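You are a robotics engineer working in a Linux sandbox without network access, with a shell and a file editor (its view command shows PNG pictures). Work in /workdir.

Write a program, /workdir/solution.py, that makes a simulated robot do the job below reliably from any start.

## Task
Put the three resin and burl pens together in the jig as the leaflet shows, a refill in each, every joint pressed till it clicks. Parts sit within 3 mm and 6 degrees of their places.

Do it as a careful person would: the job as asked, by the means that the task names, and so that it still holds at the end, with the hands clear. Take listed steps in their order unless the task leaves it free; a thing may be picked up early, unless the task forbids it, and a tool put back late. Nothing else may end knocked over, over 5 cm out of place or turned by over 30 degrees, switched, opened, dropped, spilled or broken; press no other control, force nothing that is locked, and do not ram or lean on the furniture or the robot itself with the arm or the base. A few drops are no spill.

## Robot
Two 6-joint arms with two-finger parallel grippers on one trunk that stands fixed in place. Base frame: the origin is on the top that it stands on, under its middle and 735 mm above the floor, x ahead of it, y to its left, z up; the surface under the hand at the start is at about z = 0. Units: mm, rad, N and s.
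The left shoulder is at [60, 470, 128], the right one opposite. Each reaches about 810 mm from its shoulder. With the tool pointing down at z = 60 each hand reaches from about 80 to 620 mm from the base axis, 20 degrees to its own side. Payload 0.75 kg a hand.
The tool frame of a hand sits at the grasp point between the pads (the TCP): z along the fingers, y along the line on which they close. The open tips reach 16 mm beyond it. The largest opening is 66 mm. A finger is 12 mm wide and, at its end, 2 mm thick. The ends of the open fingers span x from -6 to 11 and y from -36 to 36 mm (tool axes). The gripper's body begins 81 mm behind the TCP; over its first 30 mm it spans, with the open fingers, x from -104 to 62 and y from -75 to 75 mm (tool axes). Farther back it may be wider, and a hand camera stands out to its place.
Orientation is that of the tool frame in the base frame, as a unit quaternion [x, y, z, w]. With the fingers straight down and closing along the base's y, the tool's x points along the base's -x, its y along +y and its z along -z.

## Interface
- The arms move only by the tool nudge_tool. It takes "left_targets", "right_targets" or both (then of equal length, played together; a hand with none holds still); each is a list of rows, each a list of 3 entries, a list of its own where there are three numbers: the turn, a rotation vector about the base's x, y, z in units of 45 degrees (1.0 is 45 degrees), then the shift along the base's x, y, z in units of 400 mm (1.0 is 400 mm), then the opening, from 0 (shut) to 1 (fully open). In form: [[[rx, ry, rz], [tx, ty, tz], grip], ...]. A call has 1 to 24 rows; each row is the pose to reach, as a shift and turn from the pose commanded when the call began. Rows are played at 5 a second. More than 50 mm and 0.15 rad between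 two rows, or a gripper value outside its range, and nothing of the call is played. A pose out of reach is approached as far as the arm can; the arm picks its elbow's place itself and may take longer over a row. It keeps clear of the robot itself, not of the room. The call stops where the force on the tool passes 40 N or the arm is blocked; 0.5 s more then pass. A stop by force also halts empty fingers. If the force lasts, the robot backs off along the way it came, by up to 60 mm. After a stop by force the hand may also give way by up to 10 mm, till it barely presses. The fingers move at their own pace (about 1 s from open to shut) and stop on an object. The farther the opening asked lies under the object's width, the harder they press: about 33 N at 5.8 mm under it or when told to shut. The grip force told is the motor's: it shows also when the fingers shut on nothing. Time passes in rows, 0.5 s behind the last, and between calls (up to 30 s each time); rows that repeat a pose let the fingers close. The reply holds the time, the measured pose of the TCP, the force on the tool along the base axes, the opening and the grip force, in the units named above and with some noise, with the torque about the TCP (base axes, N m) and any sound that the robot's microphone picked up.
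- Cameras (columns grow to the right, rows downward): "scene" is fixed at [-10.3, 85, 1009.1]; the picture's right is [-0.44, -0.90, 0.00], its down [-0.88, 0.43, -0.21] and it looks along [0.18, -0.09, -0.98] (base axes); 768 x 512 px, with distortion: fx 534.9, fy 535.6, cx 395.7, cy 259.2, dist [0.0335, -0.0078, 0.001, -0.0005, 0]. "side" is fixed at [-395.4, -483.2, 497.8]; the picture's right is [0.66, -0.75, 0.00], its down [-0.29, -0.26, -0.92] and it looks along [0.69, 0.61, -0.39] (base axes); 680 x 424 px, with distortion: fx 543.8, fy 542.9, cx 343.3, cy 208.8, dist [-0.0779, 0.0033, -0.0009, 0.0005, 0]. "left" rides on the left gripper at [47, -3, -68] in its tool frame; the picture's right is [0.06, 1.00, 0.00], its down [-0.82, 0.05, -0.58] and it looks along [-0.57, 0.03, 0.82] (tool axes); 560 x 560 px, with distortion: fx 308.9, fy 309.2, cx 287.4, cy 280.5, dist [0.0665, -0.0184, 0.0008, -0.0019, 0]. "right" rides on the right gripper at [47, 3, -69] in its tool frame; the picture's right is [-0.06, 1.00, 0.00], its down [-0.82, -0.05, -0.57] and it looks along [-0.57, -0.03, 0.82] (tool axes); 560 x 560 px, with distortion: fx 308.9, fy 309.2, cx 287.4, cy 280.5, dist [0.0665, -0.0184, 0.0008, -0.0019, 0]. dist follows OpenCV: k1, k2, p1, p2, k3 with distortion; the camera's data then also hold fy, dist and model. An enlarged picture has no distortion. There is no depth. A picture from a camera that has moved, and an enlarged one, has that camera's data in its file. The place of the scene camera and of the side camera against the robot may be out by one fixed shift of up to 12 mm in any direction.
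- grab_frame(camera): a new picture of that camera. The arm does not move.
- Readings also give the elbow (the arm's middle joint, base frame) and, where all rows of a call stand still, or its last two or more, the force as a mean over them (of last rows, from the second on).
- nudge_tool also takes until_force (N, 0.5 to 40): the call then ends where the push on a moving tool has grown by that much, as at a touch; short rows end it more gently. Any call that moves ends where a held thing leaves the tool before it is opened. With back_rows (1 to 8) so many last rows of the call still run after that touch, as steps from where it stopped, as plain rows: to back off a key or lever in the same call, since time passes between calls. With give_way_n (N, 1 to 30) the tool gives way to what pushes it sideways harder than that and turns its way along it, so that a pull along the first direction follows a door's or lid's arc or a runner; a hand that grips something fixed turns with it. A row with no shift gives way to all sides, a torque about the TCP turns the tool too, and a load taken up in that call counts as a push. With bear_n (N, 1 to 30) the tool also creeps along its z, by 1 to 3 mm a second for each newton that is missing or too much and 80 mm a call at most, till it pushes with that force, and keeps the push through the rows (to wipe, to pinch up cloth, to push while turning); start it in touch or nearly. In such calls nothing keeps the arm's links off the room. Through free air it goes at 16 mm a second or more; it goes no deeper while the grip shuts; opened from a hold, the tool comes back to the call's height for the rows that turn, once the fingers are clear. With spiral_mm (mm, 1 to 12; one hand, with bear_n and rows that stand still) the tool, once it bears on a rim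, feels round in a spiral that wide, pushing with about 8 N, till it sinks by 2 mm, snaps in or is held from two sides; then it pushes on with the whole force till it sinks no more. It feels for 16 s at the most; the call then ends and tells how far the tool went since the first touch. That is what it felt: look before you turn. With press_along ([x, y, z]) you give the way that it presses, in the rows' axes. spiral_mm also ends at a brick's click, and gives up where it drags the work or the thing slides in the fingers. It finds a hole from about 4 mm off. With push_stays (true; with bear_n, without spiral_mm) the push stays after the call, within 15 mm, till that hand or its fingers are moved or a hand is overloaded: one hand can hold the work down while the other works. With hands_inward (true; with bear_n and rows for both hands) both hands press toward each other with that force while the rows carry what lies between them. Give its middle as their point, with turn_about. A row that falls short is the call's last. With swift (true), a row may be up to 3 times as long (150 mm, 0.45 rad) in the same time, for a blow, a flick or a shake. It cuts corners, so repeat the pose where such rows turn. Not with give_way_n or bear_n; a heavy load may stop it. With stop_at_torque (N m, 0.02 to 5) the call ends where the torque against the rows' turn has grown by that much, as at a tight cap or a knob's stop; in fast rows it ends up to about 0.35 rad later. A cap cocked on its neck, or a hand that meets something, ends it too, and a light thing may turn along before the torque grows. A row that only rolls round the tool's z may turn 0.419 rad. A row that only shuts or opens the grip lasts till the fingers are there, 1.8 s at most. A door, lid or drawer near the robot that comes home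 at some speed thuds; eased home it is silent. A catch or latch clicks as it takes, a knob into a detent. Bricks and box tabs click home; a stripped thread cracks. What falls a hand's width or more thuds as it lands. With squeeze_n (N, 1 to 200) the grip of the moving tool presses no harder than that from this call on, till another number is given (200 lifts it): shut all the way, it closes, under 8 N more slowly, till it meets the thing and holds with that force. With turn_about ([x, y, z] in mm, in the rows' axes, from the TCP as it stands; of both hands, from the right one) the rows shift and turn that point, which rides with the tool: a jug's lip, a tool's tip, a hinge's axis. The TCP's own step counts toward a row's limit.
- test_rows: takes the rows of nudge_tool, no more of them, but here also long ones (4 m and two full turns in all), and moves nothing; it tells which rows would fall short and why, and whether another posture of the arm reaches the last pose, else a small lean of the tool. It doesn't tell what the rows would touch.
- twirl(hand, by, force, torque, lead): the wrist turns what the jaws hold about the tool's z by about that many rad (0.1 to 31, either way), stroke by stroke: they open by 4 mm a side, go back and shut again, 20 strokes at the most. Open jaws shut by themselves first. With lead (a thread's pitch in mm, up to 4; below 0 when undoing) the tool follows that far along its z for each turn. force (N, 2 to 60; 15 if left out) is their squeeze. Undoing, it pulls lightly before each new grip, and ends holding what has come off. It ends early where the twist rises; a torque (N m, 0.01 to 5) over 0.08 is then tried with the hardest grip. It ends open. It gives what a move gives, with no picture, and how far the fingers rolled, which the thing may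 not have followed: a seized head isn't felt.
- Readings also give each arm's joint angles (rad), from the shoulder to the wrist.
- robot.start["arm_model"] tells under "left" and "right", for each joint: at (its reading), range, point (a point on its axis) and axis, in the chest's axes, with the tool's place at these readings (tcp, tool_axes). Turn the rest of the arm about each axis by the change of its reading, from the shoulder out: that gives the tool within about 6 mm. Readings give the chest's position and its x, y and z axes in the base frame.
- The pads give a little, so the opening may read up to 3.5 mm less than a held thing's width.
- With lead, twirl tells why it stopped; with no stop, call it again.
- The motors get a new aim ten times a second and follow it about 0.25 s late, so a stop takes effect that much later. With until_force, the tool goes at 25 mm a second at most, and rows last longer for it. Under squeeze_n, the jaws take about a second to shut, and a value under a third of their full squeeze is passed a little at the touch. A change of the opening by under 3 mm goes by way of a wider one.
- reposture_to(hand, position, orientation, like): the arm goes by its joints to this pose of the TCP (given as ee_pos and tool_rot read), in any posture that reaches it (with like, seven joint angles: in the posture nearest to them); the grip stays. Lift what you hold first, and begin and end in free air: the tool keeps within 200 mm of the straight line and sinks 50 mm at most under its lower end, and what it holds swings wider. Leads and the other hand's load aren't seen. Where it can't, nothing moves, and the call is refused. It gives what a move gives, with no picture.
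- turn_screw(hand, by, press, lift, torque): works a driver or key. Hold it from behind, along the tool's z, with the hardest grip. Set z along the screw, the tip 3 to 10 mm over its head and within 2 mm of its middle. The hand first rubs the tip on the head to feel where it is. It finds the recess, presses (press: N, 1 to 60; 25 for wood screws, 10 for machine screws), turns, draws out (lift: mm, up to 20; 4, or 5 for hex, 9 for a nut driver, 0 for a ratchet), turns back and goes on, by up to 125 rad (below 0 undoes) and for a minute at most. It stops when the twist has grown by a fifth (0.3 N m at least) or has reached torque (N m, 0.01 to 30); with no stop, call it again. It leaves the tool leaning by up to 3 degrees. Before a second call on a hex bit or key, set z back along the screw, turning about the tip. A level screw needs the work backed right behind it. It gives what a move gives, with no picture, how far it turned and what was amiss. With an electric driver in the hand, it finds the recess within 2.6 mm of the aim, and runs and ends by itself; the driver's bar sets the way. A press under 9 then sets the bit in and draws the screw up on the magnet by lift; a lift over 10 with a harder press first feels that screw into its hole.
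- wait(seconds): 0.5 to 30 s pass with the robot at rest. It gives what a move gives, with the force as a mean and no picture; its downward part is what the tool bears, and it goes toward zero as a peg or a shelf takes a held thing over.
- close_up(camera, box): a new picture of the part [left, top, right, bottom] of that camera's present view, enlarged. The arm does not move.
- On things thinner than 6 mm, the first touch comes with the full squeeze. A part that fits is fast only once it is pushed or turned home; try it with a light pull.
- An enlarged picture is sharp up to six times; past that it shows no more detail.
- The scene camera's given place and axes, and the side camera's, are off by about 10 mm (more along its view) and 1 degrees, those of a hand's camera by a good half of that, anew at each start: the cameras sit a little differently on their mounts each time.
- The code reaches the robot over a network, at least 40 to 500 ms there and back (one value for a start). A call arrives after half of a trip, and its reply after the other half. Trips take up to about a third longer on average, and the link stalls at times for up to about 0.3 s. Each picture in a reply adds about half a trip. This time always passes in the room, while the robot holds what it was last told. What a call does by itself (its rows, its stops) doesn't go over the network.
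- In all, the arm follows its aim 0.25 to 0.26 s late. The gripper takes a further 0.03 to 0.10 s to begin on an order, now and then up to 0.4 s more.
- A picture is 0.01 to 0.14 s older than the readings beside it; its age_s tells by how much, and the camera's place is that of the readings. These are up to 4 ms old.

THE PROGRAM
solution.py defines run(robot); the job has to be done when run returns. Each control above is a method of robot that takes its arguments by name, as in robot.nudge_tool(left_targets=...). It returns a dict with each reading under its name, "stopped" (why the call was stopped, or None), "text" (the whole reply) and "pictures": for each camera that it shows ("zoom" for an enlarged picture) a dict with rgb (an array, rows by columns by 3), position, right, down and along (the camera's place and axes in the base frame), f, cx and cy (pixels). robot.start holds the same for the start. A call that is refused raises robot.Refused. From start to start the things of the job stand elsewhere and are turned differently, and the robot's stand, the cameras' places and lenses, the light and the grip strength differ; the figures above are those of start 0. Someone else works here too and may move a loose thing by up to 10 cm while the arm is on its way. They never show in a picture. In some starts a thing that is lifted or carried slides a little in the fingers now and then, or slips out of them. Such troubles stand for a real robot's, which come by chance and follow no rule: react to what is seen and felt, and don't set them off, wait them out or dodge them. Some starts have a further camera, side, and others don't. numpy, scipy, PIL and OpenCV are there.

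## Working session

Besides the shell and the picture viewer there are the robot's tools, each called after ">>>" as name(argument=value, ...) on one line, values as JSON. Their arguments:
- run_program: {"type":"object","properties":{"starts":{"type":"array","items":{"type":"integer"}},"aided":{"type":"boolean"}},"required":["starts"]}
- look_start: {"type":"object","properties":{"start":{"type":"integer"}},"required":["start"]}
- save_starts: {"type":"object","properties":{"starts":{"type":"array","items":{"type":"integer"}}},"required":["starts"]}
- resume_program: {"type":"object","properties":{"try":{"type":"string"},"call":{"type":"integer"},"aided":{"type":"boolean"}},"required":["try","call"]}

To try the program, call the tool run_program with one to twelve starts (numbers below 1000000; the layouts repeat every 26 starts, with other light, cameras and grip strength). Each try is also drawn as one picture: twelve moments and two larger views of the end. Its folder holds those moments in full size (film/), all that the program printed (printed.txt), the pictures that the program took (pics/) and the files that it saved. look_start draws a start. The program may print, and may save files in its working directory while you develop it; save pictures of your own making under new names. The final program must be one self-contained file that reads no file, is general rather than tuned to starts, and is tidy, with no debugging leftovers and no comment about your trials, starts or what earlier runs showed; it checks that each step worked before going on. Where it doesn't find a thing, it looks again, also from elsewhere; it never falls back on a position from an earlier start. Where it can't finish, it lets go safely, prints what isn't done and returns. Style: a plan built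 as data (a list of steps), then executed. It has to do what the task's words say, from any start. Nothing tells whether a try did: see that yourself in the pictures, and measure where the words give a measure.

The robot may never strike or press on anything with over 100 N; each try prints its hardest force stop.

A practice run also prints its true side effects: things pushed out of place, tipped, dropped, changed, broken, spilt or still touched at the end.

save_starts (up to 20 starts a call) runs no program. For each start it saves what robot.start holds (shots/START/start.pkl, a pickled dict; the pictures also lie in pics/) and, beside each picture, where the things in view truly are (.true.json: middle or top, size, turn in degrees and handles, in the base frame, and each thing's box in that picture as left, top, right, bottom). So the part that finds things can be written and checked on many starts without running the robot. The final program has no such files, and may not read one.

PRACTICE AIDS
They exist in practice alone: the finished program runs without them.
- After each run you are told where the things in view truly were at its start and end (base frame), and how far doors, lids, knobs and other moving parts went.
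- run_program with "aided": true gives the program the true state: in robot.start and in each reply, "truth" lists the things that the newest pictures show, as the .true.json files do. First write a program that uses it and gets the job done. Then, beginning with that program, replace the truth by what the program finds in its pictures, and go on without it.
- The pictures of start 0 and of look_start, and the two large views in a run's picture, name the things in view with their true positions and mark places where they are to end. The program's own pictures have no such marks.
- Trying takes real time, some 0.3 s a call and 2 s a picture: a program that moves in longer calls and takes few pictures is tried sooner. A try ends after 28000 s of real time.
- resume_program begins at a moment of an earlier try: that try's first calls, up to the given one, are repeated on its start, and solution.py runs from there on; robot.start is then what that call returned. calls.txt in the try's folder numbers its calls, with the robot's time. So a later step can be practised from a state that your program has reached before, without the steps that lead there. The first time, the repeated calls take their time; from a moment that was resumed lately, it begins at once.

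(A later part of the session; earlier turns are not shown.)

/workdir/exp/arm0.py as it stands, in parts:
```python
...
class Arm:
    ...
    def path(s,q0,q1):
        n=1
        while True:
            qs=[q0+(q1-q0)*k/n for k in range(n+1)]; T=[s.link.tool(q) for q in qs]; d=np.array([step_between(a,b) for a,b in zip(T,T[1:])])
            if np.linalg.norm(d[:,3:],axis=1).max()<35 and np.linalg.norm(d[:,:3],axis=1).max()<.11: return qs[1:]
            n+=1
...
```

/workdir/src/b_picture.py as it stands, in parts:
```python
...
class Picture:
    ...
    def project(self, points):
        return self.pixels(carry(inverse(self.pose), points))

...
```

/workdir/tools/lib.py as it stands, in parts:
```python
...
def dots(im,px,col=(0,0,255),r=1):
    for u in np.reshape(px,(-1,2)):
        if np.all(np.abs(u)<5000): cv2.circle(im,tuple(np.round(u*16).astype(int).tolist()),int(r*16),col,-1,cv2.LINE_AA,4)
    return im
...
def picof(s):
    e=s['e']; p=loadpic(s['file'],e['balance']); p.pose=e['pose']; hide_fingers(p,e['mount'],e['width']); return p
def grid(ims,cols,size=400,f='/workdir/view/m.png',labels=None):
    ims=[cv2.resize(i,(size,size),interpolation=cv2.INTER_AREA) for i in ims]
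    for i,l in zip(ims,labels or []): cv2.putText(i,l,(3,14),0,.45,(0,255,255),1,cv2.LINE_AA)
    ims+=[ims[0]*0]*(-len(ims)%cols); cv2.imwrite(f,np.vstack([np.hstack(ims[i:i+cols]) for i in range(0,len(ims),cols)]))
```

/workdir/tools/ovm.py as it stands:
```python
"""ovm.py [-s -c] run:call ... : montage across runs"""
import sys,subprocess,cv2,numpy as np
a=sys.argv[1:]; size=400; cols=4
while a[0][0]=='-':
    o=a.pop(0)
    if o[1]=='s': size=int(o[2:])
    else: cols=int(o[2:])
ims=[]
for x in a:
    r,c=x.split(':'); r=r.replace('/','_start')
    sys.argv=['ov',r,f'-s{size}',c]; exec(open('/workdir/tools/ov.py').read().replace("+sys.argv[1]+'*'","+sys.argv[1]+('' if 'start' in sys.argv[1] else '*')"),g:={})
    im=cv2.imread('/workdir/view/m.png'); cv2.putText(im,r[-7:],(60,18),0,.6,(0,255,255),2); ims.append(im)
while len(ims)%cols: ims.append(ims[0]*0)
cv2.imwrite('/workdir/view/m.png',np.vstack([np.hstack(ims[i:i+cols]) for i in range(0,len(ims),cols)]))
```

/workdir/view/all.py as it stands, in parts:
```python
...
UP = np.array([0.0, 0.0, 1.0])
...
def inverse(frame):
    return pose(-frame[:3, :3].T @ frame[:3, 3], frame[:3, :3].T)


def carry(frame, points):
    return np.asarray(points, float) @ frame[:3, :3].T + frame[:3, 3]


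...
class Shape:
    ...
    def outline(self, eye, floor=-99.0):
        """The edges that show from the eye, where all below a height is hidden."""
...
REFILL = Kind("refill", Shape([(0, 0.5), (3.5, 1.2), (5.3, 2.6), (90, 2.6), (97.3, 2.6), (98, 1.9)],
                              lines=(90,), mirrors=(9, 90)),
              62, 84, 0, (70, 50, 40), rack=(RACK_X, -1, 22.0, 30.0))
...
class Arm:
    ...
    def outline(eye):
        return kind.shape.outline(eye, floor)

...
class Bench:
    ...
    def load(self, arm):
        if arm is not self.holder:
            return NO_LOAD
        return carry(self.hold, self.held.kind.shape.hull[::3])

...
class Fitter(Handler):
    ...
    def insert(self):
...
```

```bash
cd /workdir && sed -n '/== checkpoint 723/,$p' runs/049_start43/out.txt | cut -c1-220 | head -30; sed -n 728,742p runs/049_start43/calls.txt | cut -c1-250; python3 tools/ovm.py -s400 -c4 049/43:730 049/43:732 049/43:740; ls runs/049_start43; cat src/g_arm.py
```

```text
== checkpoint 723 silver clip cap fit cpu 78
   take silver clip cap right (np.float64(16.509886038872143), 24, 26) roll 0 cost 2.29
   look 729 right 213/215 [ 0.  -0.1 -0.1] [-0.1 -0.1  0.2]
   fit 730 silver clip cap 93/108 [ -73.1 -263.6   47.5] axis [ 0.1 -0.1] moved [-0.   0.3  0.2]
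   fit 732 silver clip cap 77/92 [ -73.1 -263.4   47.4] axis [-0.2  0. ] moved [-0.1  0.3 -0. ]
   settle 734 [-0.4  0.3  0.9]
   width 12.9 hold error [-0.4  0.4  0.9]
   ! call 736 ['stopped in row 10 (right hand): the held thing left the tool; the commanded pose is now the measured one'] stopped in row 10 (right hand): the held thing left the tool; the commanded pose is now the measu
TROUBLE silver clip cap the right arm was stopped (stopped in row 10 (right hand): the held thing left the tool; the commanded pose is now the measured one)
== checkpoint 736 trouble cpu 79
== checkpoint 740 silver clip cap fit cpu 79
TROUBLE silver clip cap it is nowhere in sight
== checkpoint 740 trouble cpu 79
== checkpoint 743 silver clip cap fit cpu 79
TROUBLE silver clip cap it is nowhere in sight
== checkpoint 743 trouble cpu 79
== checkpoint 746 silver clip cap fit cpu 79
TROUBLE silver clip cap it is nowhere in sight
== checkpoint 746 trouble cpu 79
== checkpoint 749 silver clip cap fit cpu 79
TROUBLE silver clip cap it is nowhere in sight
== checkpoint 749 trouble cpu 79
== checkpoint 752 silver clip cap fit cpu 79
TROUBLE silver clip cap it is nowhere in sight
== checkpoint 752 trouble cpu 79
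Not done: the red pen, from its clip cap on (it is nowhere in sight).
728 1241.5 s nudge_tool
729 1241.6 s grab_frame
730 1241.8 s close_up
731 1244.1 s nudge_tool
732 1244.2 s close_up
733 1247.5 s nudge_tool
734 1249.3 s nudge_tool
735 1250.5 s nudge_tool
736 1253.0 s nudge_tool
737 1253.8 s reposture_to
738 1254.8 s nudge_tool
739 1256.4 s nudge_tool
740 1259.6 s nudge_tool
741 1260.5 s reposture_to
742 1261.6 s nudge_tool
no 740 []
calls.txt
film
film.png
log.pkl
out.txt
pics
printed.txt
solution.py
state_0026.pkl
state_0037.pkl
state_0056.pkl
state_0067.pkl
state_0084.pkl
state_0096.pkl
state_0122.pkl
state_0134.pkl
state_0166.pkl
state_0177.pkl
state_0212.pkl
state_0223.pkl
state_0251.pkl
state_0263.pkl
state_0290.pkl
state_0301.pkl
state_0337.pkl
state_0348.pkl
state_0370.pkl
state_0385.pkl
state_0428.pkl
state_0440.pkl
state_0467.pkl
state_0480.pkl
state_0507.pkl
state_0519.pkl
state_0556.pkl
state_0570.pkl
state_0609.pkl
state_0622.pkl
state_0657.pkl
state_0671.pkl
state_0723.pkl
state_0736.pkl
state_0740.pkl
state_0743.pkl
state_0746.pkl
state_0749.pkl
state_0752.pkl
# ------------------------------------------------------------------------------------ moving

class Trouble(Exception):
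    """Something did not go as planned; the step may be tried again."""


STIFFNESS = np.array([43.0, 265.0, 227.0, 78.0, 45.0, 10.4])   # of the joints, N m per rad
FRICTION = np.array([4.5, 10.0, 5.5, 2.5, 3.0, 4.5]) * 1e-3    # how far they trail, rad
NIMBLE = np.array([1.0, 0.6, 1.0, 3.0, 3.0, 0.0]) * 1e-3       # their shares in a fine correction
WIDEST = 66.0
PINCH = np.array([3.3, 0.0, 12.0])   # the point of the tool that is put on a part's axis


class Servo:
    """Learns how far each soft joint's command has to lead: for gravity, always, and for friction."""

    def __init__(self):
        self.gains = np.column_stack([-5 / STIFFNESS, np.zeros(6), FRICTION])
        self.covariance = np.array([np.diag(np.square([2 / stiffness, 0.002, 0.3 * friction]))
                                    for stiffness, friction in zip(STIFFNESS, FRICTION)])

    def lead(self, leverage, direction):
        return (self.gains * np.column_stack([leverage, np.ones(6), direction])).sum(1)

    def learn(self, leverage, direction, trailed, joints):
        for j in joints:
            terms, covariance = np.array([leverage[j], 1, direction[j]]), self.covariance[j]
            covariance[1, 1] += 0.0007 ** 2
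            gain = covariance @ terms / (terms @ covariance @ terms + 0.002 ** 2)
            self.gains[j] += gain * np.clip(trailed[j] - terms @ self.gains[j], -0.012, 0.012)
            covariance -= np.outer(gain, terms @ covariance)


class Arm:
    """One arm with its hand and camera.  Poses are true ones, in the board's frame."""

    def __init__(self, robot, side):
        self.robot, self.side = robot, side
        self.linkage = Linkage(robot.start["arm_model"][side], robot.start["chest position"])
        self.servo = Servo()
        self.command = None      # the commanded joint angles, while they are known
        self.opening = WIDEST    # the commanded opening
        self.clicks = 0          # joints heard to take, less those heard to come apart
        self.calibrated = False
        self.balance = np.ones(3)
        self.read(robot.start)
        self.lens = Picture(robot.start["pictures"][side])
        mount = inverse(self.linkage.tool(self.q)) @ self.lens.told
        self.calibration = Calibration(self.linkage, pose(), mount)
        self.calibrate_mount(self.lens)

    @property
    def tool(self):
        return self.calibration.tool(self.q)

    @property
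    def camera(self):
        return self.calibration.camera(self.q)

    def angles(self, tool):
        """Joint angles for a pose, or None where the arm can't take it."""
        q = self.calibration.angles(tool)
        return q if self.linkage.slack(q) > 0 else None

    def listen(self, reply):
        heard = " ".join(re.findall("heard: (.*)", reply["text"]))
        self.clicks += heard.count("snap") + heard.count("click") - heard.count("pop")

    def read(self, reply):
        self.listen(reply)
        self.joints = list(reply[f"{self.side}_joint angles"])
        self.width = reply[f"{self.side}_width"]
        self.refine(reply[f"{self.side}_ee_pos"])

    def refine(self, position):
        """Refine the coarse readings of the joints by the finer one of the tool's place."""
        q = np.array(self.joints)[MOVING_JOINTS] * self.linkage.signs
        slopes = self.linkage.slopes(q, (0, 0, 0))
        miss = position - self.linkage.tool(q)[:3, 3]
        self.q = q + slopes.T @ np.linalg.solve(slopes @ slopes.T + 200 ** 2 * np.eye(3), miss)

    def lead(self, q, direction=np.zeros(6)):
        return self.servo.lead(self.linkage.leverage(q), direction)

    def anchor(self):
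        """Command the pose that the arm is in, so that later shifts start from a known command."""
        if self.command is None:
            command = self.q + self.lead(self.q)
            tool = self.linkage.tool(command)
            self.read(self.robot.reposture_to(
                hand=self.side, position=tool[:3, 3].tolist(), like=self.joints,
                orientation=Rotation.from_matrix(tool[:3, :3]).as_quat().tolist()))
            self.command = command

    def rows(self, tools):
        """The argument that asks the robot for these poses, which are in its own frame."""
        start = self.linkage.tool(self.q if self.command is None else self.command)
        return {f"{self.side}_targets": [[(turn_vector(tool[:3, :3] @ start[:3, :3].T) / (math.pi / 4)).tolist(),
                                          ((tool - start)[:3, 3] / 400).tolist(), self.opening / WIDEST]
                                         for tool in tools]}

    def fouls(self, tool):
        """Whether the robot finds a pose too near the foot of this arm."""
        goal = self.linkage.tool(self.angles(tool))
        outward = (goal[:3, 3] - self.linkage.shoulder) * (1, 1, 0)
        if np.linalg.norm(outward) > 230 or goal[2, 3] > 150:
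            return False
        tools = [shifted(goal, share * (unit(outward) + UP)) for share in (90, -5)]
        return "robot's body" in self.robot.test_rows(**self.rows(tools))["text"]

    def play(self, commands):
        for first in range(0, len(commands), 24):
            self.anchor()
            batch, before = commands[first:first + 24], self.q
            reply = self.robot.nudge_tool(**self.rows(map(self.linkage.tool, batch)))
            self.read(reply)
            note("play", self, reply, batch)  # DEV
            self.calibration.travelled(self.q - before)
            changed = any(words in reply["text"] for words in ("now the measured", "out of reach"))
            self.command = None if changed or reply["stopped"] else batch[-1]
            if reply["stopped"]:
                raise Trouble(f"the {self.side} arm was stopped ({reply['stopped']})")

    def follow(self, path, free=True):
        """Go along joint angles, leading each joint by what gravity and friction take from it."""
        points, commands = [self.q, *path], []
        for k, q in enumerate(path):
            ahead = points[min(k + 4, len(path))] - points[max(0, min(k, len(path) - 8))]
            direction = np.clip(ahead / 0.002, -1, 1)
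            commands.append(q + self.lead(q, direction))
        self.play(commands + commands[-1:] * 2 + [path[-1] + self.lead(path[-1])])
        if free:
            moved = (np.abs(direction) == 1) & ((self.q - points[0]) * direction > 0.004)
            note("learn", self, direction, commands[-1] - self.q, moved, self.lead(self.q, direction), points[0])  # DEV
            self.servo.learn(self.linkage.leverage(self.q), direction, commands[-1] - self.q,
                             np.flatnonzero(moved))

    def between(self, start, end, eased=False):
        """Joint angles from start to end, close enough together to be played as rows."""
        count = 4 if eased else 1
        while True:
            shares = np.linspace(0, 1, count + 1)
            path = start + np.outer((1 - np.cos(math.pi * shares)) / 2 if eased else shares, end - start)
            tools = [self.linkage.tool(q) for q in path]
            steps = np.array([step_between(a, b) for a, b in zip(tools, tools[1:])])
            excess = max(np.linalg.norm(steps[:, 3:], axis=1).max() / 38,
                         np.linalg.norm(steps[:, :3], axis=1).max() / 0.12)
            if excess <= 1:
                return list(path[1:])
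            count = math.ceil(count * excess)

    def line(self, goal, pace=3.0, free=True):
        """Move the tool straight to a pose, by `pace` mm a row."""
        start = self.tool
        step = step_between(start, goal)
        count = math.ceil(max(np.linalg.norm(step[3:]), 200 * np.linalg.norm(step[:3]), 3 * pace) / pace)
        path = [self.calibration.angles(blend(start, goal, k / count)) for k in range(1, count + 1)]
        if any(q is None for q in path) or np.abs(np.diff([self.q, *path], axis=0)).max() > 0.3:
            raise Trouble(f"the {self.side} arm can't go straight there")
        self.follow(path, free)

    def slopes(self, q, point):
        return self.calibration.origin()[:3, :3] @ self.linkage.slopes(q, point)

    def inch(self, step, eagerness=1.0):
        """Turn some joints by a small step, while the others stand still."""
        self.anchor()
        direction = np.sign(step) * (np.abs(step) > 0.0005)
        rest = np.where(direction != 0, self.q + self.lead(self.q), self.command)
        friction = (self.lead(self.q, direction) - self.lead(self.q)) * eagerness
        step = step * np.abs(direction)
        shares = np.linspace(0, 1, 3 + int(np.abs(step).max() / 0.003))
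        self.play([rest + 0.6 * friction] + [rest + friction + share * step for share in (*shares[1:], 1, 1)]
                  + [rest + step])

    def lift_step(self, height):
        """The step of the shoulder alone that lifts the tool so far."""
        return np.eye(6)[1] * height / self.slopes(self.q, PINCH)[2, 1]

    def settle(self, goal, point=PINCH, aside=0.7, upward=1.3):
        """Bring a point of the tool to where the goal has it.  Tells whether it got near enough."""
        eagerness, weights = np.ones(6), np.array([1, 1, 0.3])
        for tries in range(15):
            miss, before = carry(goal, point) - carry(self.tool, point), self.q
            note("settle", miss)  # DEV
            easing = 1 + max(0, tries - 8) / 10
            near = np.linalg.norm(miss[:2]) < aside * easing
            if near and abs(miss[2]) < upward * easing:
                return True
            if np.linalg.norm(miss[:2]) > 5:
                self.line(shifted(goal, UP * max(0, -miss[2])), 1.0)
                continue
            if near or abs(miss[2]) > upward + 1:
                step = self.lift_step(0.8 * miss[2])
            else:
                slopes = weights[:, None] * self.slopes(self.q, point) * NIMBLE
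                step = NIMBLE * (slopes.T @ np.linalg.solve(slopes @ slopes.T + 0.04 * np.eye(3), miss * weights))
            self.inch(step, eagerness)
            done, asked = (self.q - before) * np.sign(step), np.abs(step)
            eagerness += (asked > 0.0005) * (0.2 * (done < 0.3 * asked) - 0.2 * (done > asked + 0.002))
        return False

    def bear(self, goal, point, force, extra=0.0):
        """Push with a force (N, a vector) at a point of the tool, which is to stay at the goal.

        Returns by how much the joints miss the goal; `extra` is added to their commands.
        """
        q = self.calibration.angles(goal)
        if q is None:
            raise Trouble(f"the {self.side} arm can't press there")
        twist = force @ self.slopes(q, point) / 1000 / STIFFNESS
        command = q + self.lead(q, np.clip(twist / 0.004, -1, 1) * (0, 1, 0.7, 0, 0, 0)) + twist + extra
        self.anchor()
        halfway = (self.command + command) / 2
        self.play(self.between(self.command, halfway) + self.between(halfway, command))
        return q - self.q

    def grip(self, opening):
        self.opening = opening
        self.anchor()
        self.play([self.command] * 2)

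    def picture(self, box=None):
        reply = (self.robot.grab_frame(camera=self.side) if box is None
                 else self.robot.close_up(camera=self.side, box=[float(edge) for edge in box]))
        self.listen(reply)
        if "heard" in reply["text"]: note("heard in picture", reply["text"])  # DEV
        picture = Picture(reply["pictures"][self.side if box is None else "zoom"], self.balance)
        self.refine((picture.told @ inverse(self.calibration.told_mount))[:3, 3])
        picture.pose = self.camera
        hide_fingers(picture, self.calibration.mount(), self.width)
        note("picture", self, picture, box)  # DEV
        return picture

    def close_up(self, points):
        """An enlarged picture of these points."""
        pixels = self.lens.pixels(carry(inverse(self.camera), points))
        low, high = np.clip([pixels.min(0), pixels.max(0)], 0, self.lens.size)
        half = np.clip((high - low).max() / 2 + 12, self.lens.size.min() / 12, self.lens.size.min() / 2 - 1)
        middle = np.clip((low + high) / 2, half, self.lens.size - 1 - half)
        return self.picture([*(middle - half), *(middle + half)])

    def calibrate_mount(self, picture):
        """Learn how the camera sits on the hand from where it sees the fingers."""
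        def fingers(state):
            return inverse(self.calibration.mount(state))

        outline = finger_outline(self.width)
        guess, _, trust = self.calibration.predict(fingers)
        matches = [match_edges(picture, lambda eye: outline, guess, trust, (20, 12, 6, 3, 2),
                               shifted(guess, (x, y, z)))
                   for x in (-8, 0, 8) for y in (-8, 0, 8) for z in range(-28, 29, 7)]
        note("fingers", self.side, max(m.share for m in matches))  # DEV
        self.calibration.correct(fingers, max(matches, key=lambda match: match.found))

    def look(self):
        """A picture by which the arm is calibrated against the board."""
        def board(state):
            return inverse(self.calibration.camera(self.q, state))

        picture = self.picture()
        guess, _, trust = self.calibration.predict(board)
        match = match_edges(picture, board_outline, guess, trust, (10, 6, 4, 3, 2))
        if not self.calibrated or match.share < 0.7:
            match = search_board(picture, guess, trust, 0.05 if self.calibrated else 0.16)
        before = self.tool  # DEV
        if match.share > 0.3 and match.found > (30 if self.calibrated else 80):
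            self.calibration.correct(board, match)
            picture.pose = self.camera
            balance = white_balance(picture)
            if balance is not None:
                balance = self.balance + (balance - self.balance) * (0.2 if self.calibrated else 1)
                picture.smooth *= balance / self.balance
                self.balance = balance
            self.calibrated = True
        note("look", self, picture, match, step_between(before, self.tool))  # DEV
        return picture

Traceback (most recent call last):
  File "/workdir/tools/ovm.py", line 11, in <module>
    sys.argv=['ov',r,f'-s{size}',c]; exec(open('/workdir/tools/ov.py').read().replace("+sys.argv[1]+'*'","+sys.argv[1]+('' if 'start' in sys.argv[1] else '*')"),g:={})
                                     ~~~~^^^^^^^^^^^^^^^^^^^^^^^^^^^^^^^^^^^^^^^^^^^^^^^^^^^^^^^^^^^^^^^^^^^^^^^^^^^^^^^^^^^^^^^^^^^^^^^^^^^^^^^^^^^^^^^^^^^^^^^^^^^^^^
  File "<string>", line 26, in <module>
ValueError: max() iterable argument is empty
```

```bash
cd /workdir && grep -l "left the tool" runs/*/out.txt | head -30; grep -c "TROUBLE" runs/049*/out.txt; cat runs/049_start43/printed.txt | tail -5; ls runs/049_start43/film; cat tools/dev.py
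```

```text
runs/049_start43/out.txt
runs/049_start26/out.txt:0
runs/049_start35/out.txt:0
runs/049_start37/out.txt:0
runs/049_start40/out.txt:0
runs/049_start41/out.txt:0
runs/049_start43/out.txt:6
runs/049_start45/out.txt:3
runs/049_start46/out.txt:0
runs/049_start47/out.txt:0
runs/049_start48/out.txt:1
runs/049_start50/out.txt:2
runs/049_start51/out.txt:6
TROUBLE silver clip cap it is nowhere in sight
TROUBLE silver clip cap it is nowhere in sight
TROUBLE silver clip cap it is nowhere in sight
TROUBLE silver clip cap it is nowhere in sight
Not done: the red pen, from its clip cap on (it is nowhere in sight).
00_0s.png
01_47s.png
02_85s.png
03_141s.png
04_200s.png
05_322s.png
06_444s.png
07_642s.png
08_753s.png
09_930s.png
10_1089s.png
11_1290s.png


# ---- development hooks
import pickle, time
np.set_printoptions(suppress=True, linewidth=250, precision=1)
LOG = []
CALLS = [0]
def extra(r): return [x for x in r['text'].split('\n') if not x.startswith(('time','left_','right_','chest','left joints','right joints'))]
def note(kind, *a):
    if kind == 'play':
        arm, r, batch = a
        LOG.append(dict(kind='move', hand=arm.side, call=CALLS[0], cmd=batch[-1], q=arm.q, text=r['text'], width=arm.width, tool=arm.tool))
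        if extra(r) or r['stopped']: print('   ! call', CALLS[0], extra(r), r['stopped'])
    elif kind == 'picture':
        arm, p, box = a
        p.entry = dict(kind='pic', hand=arm.side, call=CALLS[0], q=arm.q, pose=p.pose, told=p.told, tool=arm.tool, width=arm.width, box=box, mount=arm.calibration.mount(), fits=[], balance=arm.balance); LOG.append(p.entry)
    elif kind == 'look':
        arm, p, m, e = a
        p.entry.update(balance=arm.balance, pose=p.pose, tool=arm.tool, mount=arm.calibration.mount())
        print(f'   look {CALLS[0]} {arm.side} {m.found}/{m.expected}', np.round(np.degrees(e[:3]), 1), np.round(e[3:], 1))
    elif kind == 'fit':
        p, name, T, m = a[:4]
        if hasattr(p, 'entry'): p.entry['fits'].append((name, T))
        print(f'   fit {CALLS[0]} {name} {m.found}/{m.expected}', T[:3, 3], 'axis', np.degrees(T[:2, 2]), *a[4:])
    elif kind == 'learn':
        LOG.append(dict(kind='learn', hand=a[0].side, call=CALLS[0], q=a[0].q, direction=a[1], trailed=a[2], moved=a[3], predicted=a[4], start=a[5]))
    elif kind == 'settle':
        print('   settle', CALLS[0], a[0])
    elif kind == 'checkpoint':
        checkpoint(*a)
    else:
        print('  ', kind, *a)
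def freeze(o, seen):
    if isinstance(o, Counted): return ('@robot',)
    if isinstance(o, Kind): return ('@kind', o.name)
    if type(o).__name__ in globals() and isinstance(globals()[type(o).__name__], type) and hasattr(o, '__dict__') and not isinstance(o, np.ndarray):
        if id(o) in seen: return ('@ref', id(o))
        seen.add(id(o))
        return ('@obj', type(o).__name__, id(o), {k: freeze(v, seen) for k, v in o.__dict__.items() if k != 'survey' and not (isinstance(o, Picture) and k in ('rgb', 'smooth', 'hidden', 'entry', 'edge_maps'))})
    if isinstance(o, dict): return {k: freeze(v, seen) for k, v in o.items()}
    if isinstance(o, list): return [freeze(v, seen) for v in o]
    if isinstance(o, tuple): return ('@tuple', [freeze(v, seen) for v in o])
    return o
def thaw(o, robot, made):
    if isinstance(o, tuple):
        if o[0] == '@robot': return robot
        if o[0] == '@kind': return next(k for k in (NIB, LONG, BAND, REFILL, SHORT, CAP) if k.name == o[1])
        if o[0] == '@ref': return made[o[1]]
        if o[0] == '@tuple': return tuple(thaw(v, robot, made) for v in o[1])
        x = made[o[2]] = object.__new__(globals()[o[1]]); x.__dict__.update({k: thaw(v, robot, made) for k, v in o[3].items()}); return x
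    if isinstance(o, dict): return {k: thaw(v, robot, made) for k, v in o.items()}
    if isinstance(o, list): return [thaw(v, robot, made) for v in o]
    return o
def checkpoint(bench, tag=''):
    pickle.dump(freeze(bench, set()), open(f'state_{CALLS[0]:04d}.pkl', 'wb')); print('== checkpoint', CALLS[0], tag, 'cpu', round(time.process_time()))
class Counted:
    def __init__(s, robot): s.robot = robot; s.start = robot.start; s.Refused = robot.Refused
    def __getattr__(s, name):
        def call(**kw):
            CALLS[0] += 1
            return getattr(s.robot, name)(**kw)
        return call
_run = run
if 'STATE' in globals():
    def _run(robot):
        global Bench
        bench = upgrade(thaw(STATE, robot, {})); bench.survey = lambda: None
        if 'prepare' in globals(): prepare(bench)
        made = Bench
        def once(robot):
            globals()['Bench'] = made; return bench
        Bench = once
        _plain(robot)
_plain = run
def run(robot):
    import sys, traceback, io
    out, sys.stdout = sys.stdout, open('out.txt', 'w')
    try: _run(Counted(robot))
    except Exception: traceback.print_exc(file=sys.stdout)
    finally:
        sys.stdout.close(); sys.stdout = out; pickle.dump(LOG, open('log.pkl', 'wb'))
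        lines = open('out.txt').read().splitlines()
        print('\n'.join([l for l in lines if not l.startswith((' ', '=='))][-12:]))

def upgrade(bench):
    if not hasattr(bench, 'clicks'):
        bench.clicks = {pen: sum(p.kind.tight > 0 for p in bench.pen(pen)) for pen in PENS}
        for arm in bench.arms: arm.clicks = 0
        bench.active = bench.holder or next((a for a in bench.arms if a not in bench.parked), bench.arms[0])
        for p in bench.parts: p.last = None
    return bench
_upgrade = upgrade
def upgrade(bench):
    for arm in bench.arms: arm.lens.hidden = np.zeros((560, 560), np.uint8)
    return _upgrade(bench)
```

View /workdir/runs/049_start43/film.png

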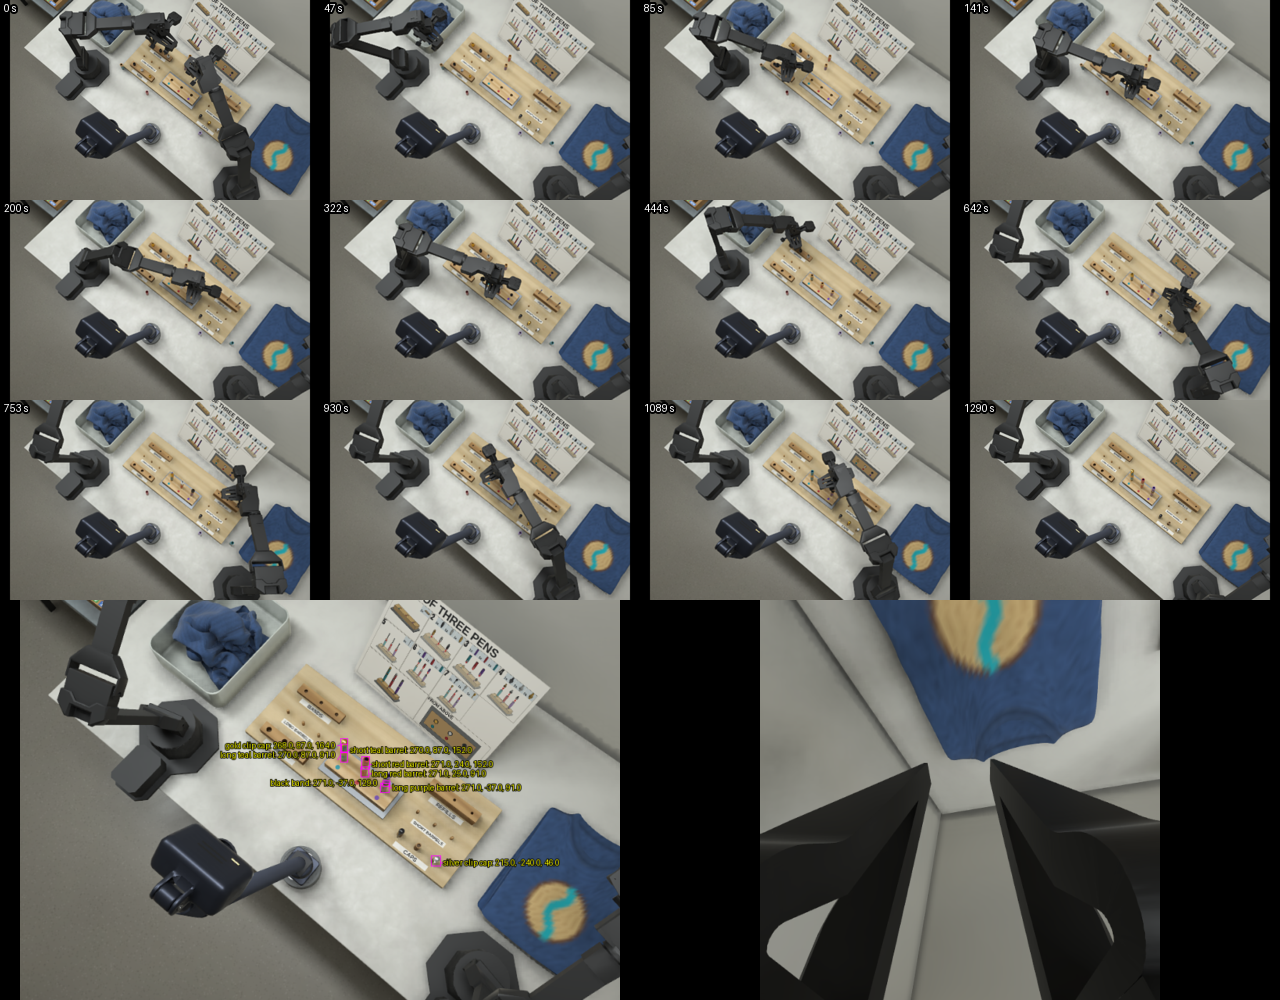

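```bash
cd /workdir && python3 - <<'E'
import pickle
L=pickle.load(open('runs/049_start43/log.pkl','rb'))
for e in L:
    if e['kind']=='move' and 734<=e['call']<=739:
        print(e['call'], e['width'], e['tool'][:3,3].round(1), [l for l in e['text'].split('\n') if l.startswith(('right_ft','right_grip'))])
E
grep "== check" runs/049_start51/out.txt | sed -n 17,26p; sed -n '/== checkpoint 434/,/== checkpoint 5[0-9][0-9]/p' runs/049_start51/out.txt | grep -v settle | cut -c1-200 | head -70
```

```text
734 26.9 [ -74.5 -264.4   75.4] ['right_ft_force: [1.6, 1.8, -0.8]', 'right_ft_torque: [-0.13, 0.03, 0.0]', 'right_grip_force: 0.1']
735 12.9 [ -74.5 -264.5   75.3] ['right_ft_force: [1.7, 2.1, 0.0]', 'right_ft_torque: [0.07, -0.06, 0.06]', 'right_grip_force: 32.7']
736 0.0 [ -75.8 -264.1   94.1] ['right_ft_force: [1.7, 1.7, 2.1]', 'right_ft_torque: [-0.1, 0.03, 0.04]', 'right_grip_force: 26.0']
738 0.0 [ -75.9 -264.2   94. ] ['right_ft_force: [0.8, 2.7, 0.3]', 'right_ft_torque: [-0.13, 0.05, -0.05]', 'right_grip_force: 26.2']
739 25.8 [ -76.3 -263.6   93.9] ['right_ft_force: [0.2, 3.2, 0.1]', 'right_ft_torque: [-0.11, 0.0, -0.08]', 'right_grip_force: 0.0']
== checkpoint 400 black band fit cpu 67
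== checkpoint 413 black band held cpu 69
== checkpoint 434 teal refill fit cpu 71
== checkpoint 448 teal refill held cpu 73
== checkpoint 521 trouble cpu 81
== checkpoint 523 teal refill fit cpu 81
== checkpoint 523 trouble cpu 81
== checkpoint 526 teal refill fit cpu 81
== checkpoint 526 trouble cpu 81
== checkpoint 529 teal refill fit cpu 81
== checkpoint 434 teal refill fit cpu 71
   take teal refill right (70, 36, 0) roll 15 cost 1.72
   look 440 right 200/207 [ 0.  -0.  -0.1] [-0.5  0.1 -0.1]
   fit 441 teal refill 32/46 [  73.4 -159.6   22.1] axis [-1.7 -1.6] moved [-2.5 -2.3 -0. ]
   fit 443 teal refill 40/44 [  73.3 -159.7   22.4] axis [-1.4 -1.2] moved [0.4 0.5 0.3]
   width 4.0 hold error [-0.5 -0.4  1. ]
== checkpoint 448 teal refill held cpu 73
   put roll 70 cost 0.0
   look 450 right 305/330 [-0.1 -0.   0. ] [-0.1  0.4  0.4]
   fit 451 held teal refill 56/82 [ 28.8 -11.4 204.5] axis [ 4.  11.4] change [ 0.2  0.  -0. ] [-1.   0.2 -0.2]
   fit 451 jig 55/63 [-0.1  0.1 -0.1] axis [0. 0.] 0.0
   fit 452 gold band 151/173 [-19.1  62.2 111.4] axis [-0.1 -0.1] moved [-0.1  0.5 -0.1]
   put roll 70 cost 0.0
   fit 454 held teal refill 58/82 [-20.9  66.1 156. ] axis [0.2 0.2] change [-0.   0.1  0. ] [-0.  -0.1 -0.2]
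   fit 454 gold band 124/174 [-19.   62.5 111.3] axis [-0.  -0.1] moved [ 0.1  0.2 -0.1]
   aim 5.0 10.7 
   fit 464 held teal refill 58/82 [-18.4  61.3 148.8] axis [0.4 1.3] change [-0.  -0.1 -0. ] [ 0.1 -0.  -0.1]
   fit 464 gold band 124/166 [-19.   62.4 111.3] axis [-0.  -0.2] moved [ 0.  -0.1 -0. ]
   aim 0.9 3.5 
   fit 467 held teal refill 59/82 [-18.8  61.1 148.5] axis [0.4 1.3] change [-0.  -0.2  0. ] [ 0.3 -0.  -0. ]
   fit 467 gold band 123/164 [-18.8  62.3 111.2] axis [-0.  -0.2] moved [ 0.1 -0.1 -0. ]
   aim 0.5 3.3 
   dip [-1.9 -1.1 -7.2]
   fit 469 held teal refill 42/43 [-23.3  53.  138.6] axis [3.2 7.5] change [0.1 5.7 0. ] [-8.4  0.1  0.3]
   fit 469 gold band 94/130 [-19.5  62.1 111.1] axis [-0.4 -0.4] moved [-0.9 -0.4 -0.1]
   fit 471 held teal refill 64/80 [-23.5  52.9 152.6] axis [3.3 6.9] change [ 0.4  0.9 -0. ] [-1.2  0.7 -0. ]
   fit 471 gold band 112/149 [-19.   62.9 111.1] axis [-0.1 -0. ] moved [ 0.7  1.  -0. ]
   aim 9.9 7.5 askew
   fit 476 held teal refill 62/79 [-22.6  54.6 148.8] axis [2.2 3.9] change [ 0.3  4.4 -0. ] [-7.7  0.5  0.2]
   fit 476 gold band 100/131 [-18.8  63.  111.1] axis [0.  0.1] moved [ 0.2  0.2 -0. ]
   aim 8.4 3.7 askew
   fit 487 held teal refill 53/79 [-17.9  62.9 147.9] axis [ 1. -1.] change [-0.3 -0.5  0. ] [ 0.6 -0.5  0. ]
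   fit 487 gold band 67/87 [-19.   62.8 111.1] axis [0.1 0. ] moved [-0.1 -0.2 -0. ]
   aim 1.6 2.8 
   fit 495 held teal refill 53/79 [-17.8  61.  148.5] axis [ 1.6 -0.9] change [-0.9  0.3  0. ] [-0.3 -1.6  0. ]
   fit 495 gold band 74/89 [-18.9  63.1 111.1] axis [0.2 0.1] moved [0.2 0.4 0. ]
   aim 1.9 3.4 
   fit 499 held teal refill 56/80 [-16.5  62.7 149.5] axis [ 0.9 -1.8] change [-1.2 -0.8  0. ] [ 1.  -1.9  0. ]
   fit 499 gold band 72/88 [-18.8  62.9 111.1] axis [0.2 0.1] moved [ 0.  -0.3 -0. ]
   aim 2.5 4.4 
   dip [-0.9 -0.4 -4.3]
   dip [-1.  -0.4 -8.7]
   fit 514 held teal refill 42/44 [-19.7  62.9 136.4] axis [ 4.2 -1.8] change [ 0.3 -0.4 -0. ] [0.5 0.5 0. ]
   fit 514 gold band 106/133 [-18.9  62.9 111. ] axis [0.1 0.1] moved [-0.2  0.1 -0.1]
   look 520 right 387/416 [ 0.  0. -0.] [ 0.3  0.  -0. ]
   fit 521 gold band 136/171 [-19.6  60.2 110.9] axis [-0.3 -1.7] moved [-0.9 -3.8 -0.1]
TROUBLE teal refill it is not in its pen
== checkpoint 521 trouble cpu 81
```

```bash
cd /workdir && python3 tools/ovm.py -s400 -c4 049/51:467 049/51:469 049/51:471 049/51:476 049/51:487 049/51:499 049/51:514 049/51:521
```

```text
(no output)
```

View /workdir/view/m.png

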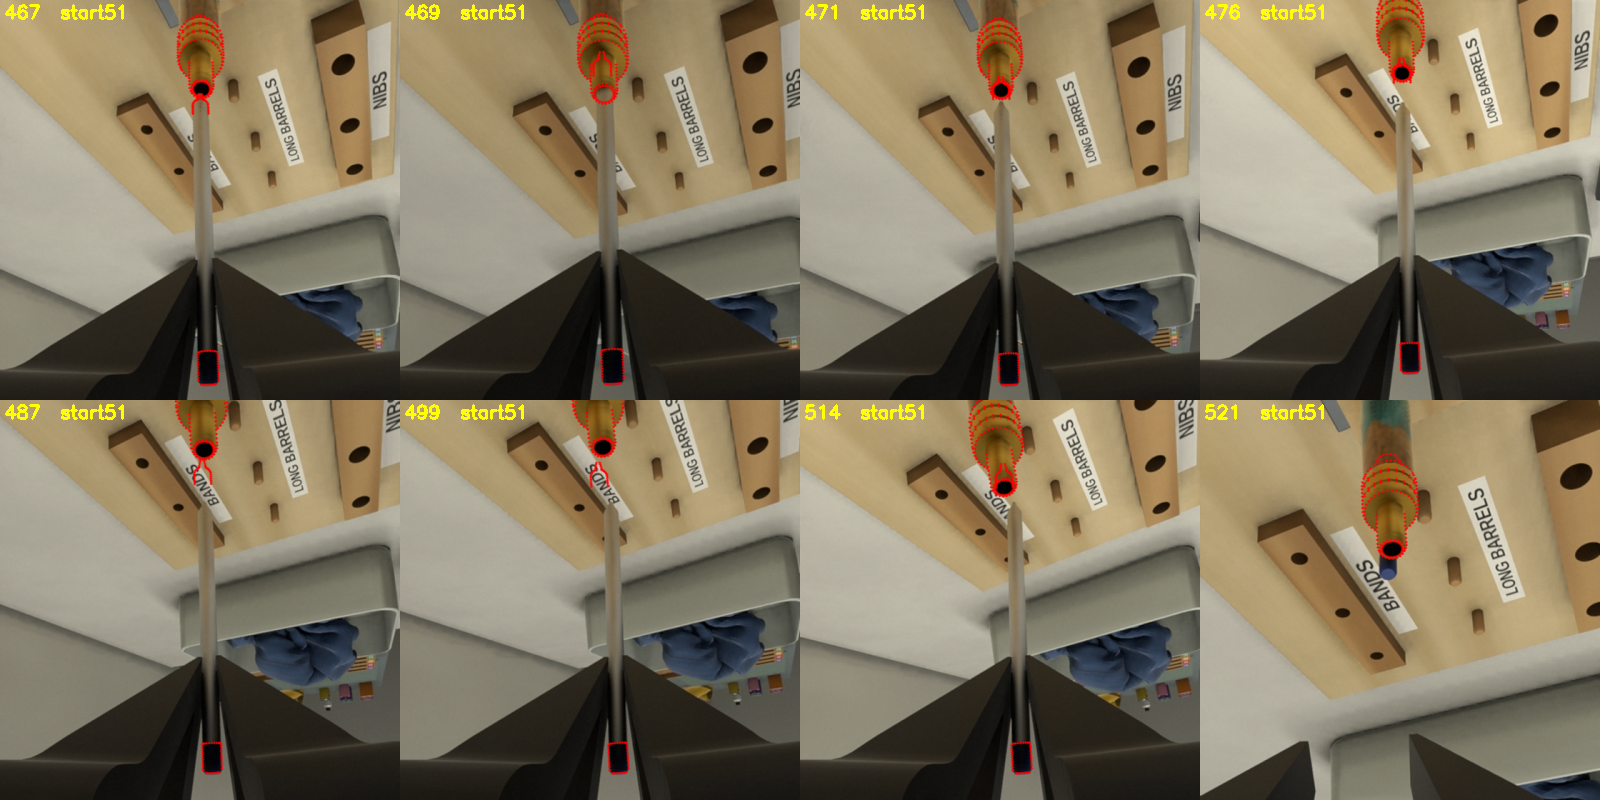

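```bash
cd /workdir && cat tools/lib.py tools/capset.py | head -120; grep -h "held .* refill" runs/049*/out.txt | awk '{print $6}' | head -150 | tr '\n' ' '
```

```text
import glob,json,pickle,sys,os,cv2,numpy as np
sys.path.insert(0,'/workdir/tools'); from mont import mont
np.set_printoptions(precision=2,suppress=True,linewidth=200)
exec(compile(''.join(open(f).read() for f in sorted(glob.glob('/workdir/src/*.py'))),'/workdir/view/all.py','exec'))
open('/workdir/view/all.py','w').write(''.join(open(f).read() for f in sorted(glob.glob('/workdir/src/*.py'))))
NOTES=[]
def note(*a): NOTES.append(a)
def loadpic(f,balance=1.0):
    d=json.load(open(f.replace('.png','.json'))); d['rgb']=cv2.imread(f)[...,::-1].copy(); return Picture(d,balance)
def truth(s):
    return json.load(open(f'/workdir/shots/{s}/pics/000_scene.true.json'))['things']
def dyof(s): return [t for t in truth(s) if t['name']=='gold nib'][0]['centre'][1]-160
def dots(im,px,col=(0,0,255),r=1):
    for u in np.reshape(px,(-1,2)):
        if np.all(np.abs(u)<5000): cv2.circle(im,tuple(np.round(u*16).astype(int).tolist()),int(r*16),col,-1,cv2.LINE_AA,4)
    return im
def runpics(run,calls=None):
    """[(Picture with true pose, log entry)] for the hand pictures of a run."""
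    log=pickle.load(open(f'/workdir/runs/{run}/log.pkl','rb')); ents=[e for e in log if e['kind']=='pic']; out=[]
    files=[f for f in sorted(glob.glob(f'/workdir/runs/{run}/pics/*.json'),key=lambda f:int(os.path.basename(f).split('_')[0])) if 'true' not in f and not os.path.basename(f).startswith('000')]
    for e in ents:
        while files:
            f=files.pop(0); d=json.load(open(f))
            if np.linalg.norm(np.array(d['position'])-e['told'][:3,3])<.02 and ('zoom' in f)==(e['box'] is not None):
                if calls is not None and e['call'] not in calls: break
                p=loadpic(f[:-5]+'.png',e.get('balance',1.0)); p.pose=e['pose']; p.file=f[:-5]+'.png'; hide_fingers(p,e['mount'],e['width']); out.append((p,e)); break
    return out
_st=pickle.load(open('/workdir/shots/0/start.pkl','rb')); LINK={h:Linkage(_st['arm_model'][h],_st['chest position']) for h in('left','right')}
def flat(p,P,axis=(0,0,1),z=(-5,60),w=14,s=12):
    a=unit(np.array(axis,float)); P=np.array(P,float); u=unit(np.cross(a,p.pose[:3,3]-P))
    zz,xx=np.meshgrid(np.arange(z[1],z[0],-1/s),np.arange(-w,w,1/s),indexing='ij')
    im=p.sample(p.project(P+zz[...,None]*a+xx[...,None]*u),p.rgb)[...,::-1].copy(); o=im.copy()
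    for x in range(-w,w+1,2): cv2.line(o,(int((x+w)*s),0),(int((x+w)*s),im.shape[0]),(255,255,255) if x%10 else (0,0,255),1)
    for k in range(int(z[0]),int(z[1])+1):
        if k%2==0: cv2.line(o,(0,int((z[1]-k)*s)),(im.shape[1],int((z[1]-k)*s)),(255,255,255) if k%10 else (0,0,255),1)
    im=cv2.addWeighted(im,.75,o,.25,0)
    for k in range(int(z[0]),int(z[1])+1):
        if k%10==0: cv2.putText(im,str(k),(0,int((z[1]-k)*s)),0,.45,(0,0,255),1)
    return im
def side_by_side(ims,f='/workdir/view/m.png'):
    h=max(i.shape[0] for i in ims); cv2.imwrite(f,np.hstack([np.pad(i,((0,h-i.shape[0]),(0,4),(0,0))) for i in ims]))
def stack(*items):
    prof=[]
    for i,(sh,z0) in enumerate(items):
        lo=0 if i==0 else max(0,cut-z0); nxt=items[i+1] if i+1<len(items) else None
        zs=np.unique(np.r_[sh.profile[:,0]+z0]); prof.append((sh,z0)); cut=0
    zs=np.unique(np.concatenate([np.r_[sh.profile[:,0]+z0,z0-.01,z0+sh.length+.01] for sh,z0 in items])); zs=zs[(zs>=0)&(zs<=max(z0+sh.length for sh,z0 in items))]
    return Shape(np.c_[zs,np.max([sh.radius_at(zs-z0) for sh,z0 in items],0)],(0,items[-1][0].bores[1]))
def draw(p,shape,T,im=None,col=(0,0,255)):
    im=p.rgb[...,::-1].copy() if im is None else im
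    o=shape.outline(inverse(inverse(p.pose)@T)[:3,3]); return dots(im,p.project(carry(T,o.points)),col)
def picof(s):
    e=s['e']; p=loadpic(s['file'],e['balance']); p.pose=e['pose']; hide_fingers(p,e['mount'],e['width']); return p
def grid(ims,cols,size=400,f='/workdir/view/m.png',labels=None):
    ims=[cv2.resize(i,(size,size),interpolation=cv2.INTER_AREA) for i in ims]
    for i,l in zip(ims,labels or []): cv2.putText(i,l,(3,14),0,.45,(0,255,255),1,cv2.LINE_AA)
    ims+=[ims[0]*0]*(-len(ims)%cols); cv2.imwrite(f,np.vstack([np.hstack(ims[i:i+cols]) for i in range(0,len(ims),cols)]))
import sys; sys.path.insert(0,'/workdir/tools')
from lib import *
out=[]
for d in sorted(glob.glob('/workdir/runs/049_start*')+glob.glob('/workdir/runs/044_start*')+glob.glob('/workdir/runs/04[678]_start*')):
    run=os.path.basename(d); log=pickle.load(open(d+'/log.pkl','rb'))
    calls={e['call'] for e in log if e['kind']=='pic' and any('cap' in n for n,_ in e['fits'])}
    if not calls: continue
    for p,e in runpics(run,calls):
        for n,T in e['fits']:
            if 'cap' in n: out.append(dict(run=run,call=e['call'],file=p.file,name=n,T=T,e={k:e[k] for k in ('pose','mount','width','balance','tool')}))
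pickle.dump(out,open('/workdir/view/capset.pkl','wb')); print(len(out))
60/81 61/81 62/81 63/81 35/43 61/77 58/77 63/77 67/77 38/44 45/50 45/50 45/51 45/51 19/23 45/47 47/47 47/49 17/21 45/47 47/49 43/49 21/22 47/49 48/49 42/51 45/52 23/24 61/82 63/82 63/82 66/82 38/42 62/78 69/78 65/78 38/43 43/46 42/45 42/47 18/21 41/53 44/53 47/53 43/53 21/27 44/53 47/53 47/53 39/53 21/27 47/53 45/53 45/52 44/52 21/27 68/77 66/78 64/78 64/78 36/43 61/76 64/76 62/76 60/76 38/43 49/54 48/54 45/54 23/28 59/82 70/82 66/84 66/82 64/84 37/43 49/60 49/59 48/60 45/60 26/31 46/52 45/49 41/52 39/52 21/26 45/52 47/54 41/52 19/25 44/51 44/50 36/50 40/49 17/23 50/57 47/57 46/55 44/56 20/27 42/49 39/48 42/48 40/49 17/23 43/51 43/51 39/51 20/27 43/49 44/50 45/52 44/51 20/25 42/44 37/43 40/44 39/44 41/44 14/17 43/43 37/42 36/43 35/43 14/16 44/45 42/44 39/45 16/18 50/54 51/54 49/54 47/54 23/28 47/52 44/54 43/54 21/26 49/54 49/54 49/54 45/54 24/28 44/44 43/47 42/43 39/46 44/45 16/17 43/43 
```

```bash
cd /workdir && sed -e "s/'cap' in n/'refill' in n/g" -e "s/capset/refset/" tools/capset.py > tools/refset.py && python3 tools/refset.py && cat > tools/t20.py <<'E'
import sys; sys.path.insert(0,'/workdir/tools')
from lib import *
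S=pickle.load(open('/workdir/view/refset.pkl','rb'))
H=[s for s in S if s['name'].startswith('held')]
print(len(H))
ims=[];lab=[]
sel=[s for s in H if s['run']=='049_start51' and s['call'] in (451,467,469)]+H[5:400:47]
for s in sel:
    p=picof(s)
    for zc,half in ((94,9),(4,9)):
        c=p.project(carry(s['T'],UP*zc)); sc=p.focal[0]/carry(inverse(p.pose),carry(s['T'],UP*zc))[2]; k=300/(2*half*sc)
        M=np.array([[k,0,150-k*c[0]],[0,k,150-k*c[1]]]); im=cv2.warpAffine(p.rgb[...,::-1].copy(),M,(300,300),flags=cv2.INTER_CUBIC)
        if zc>50: im=np.clip(im.astype(float)*1.8,0,255).astype(np.uint8)
        o=REFILL.shape.outline(inverse(inverse(p.pose)@s['T'])[:3,3]); dots(im,p.project(carry(s['T'],o.points))*k+M[:,2],r=1.2)
        ims.append(im); lab.append(f"{s['run']} {s['call']}")
grid(ims,6,270,labels=lab)
E
python3 tools/t20.py
```

```text
576
368
```

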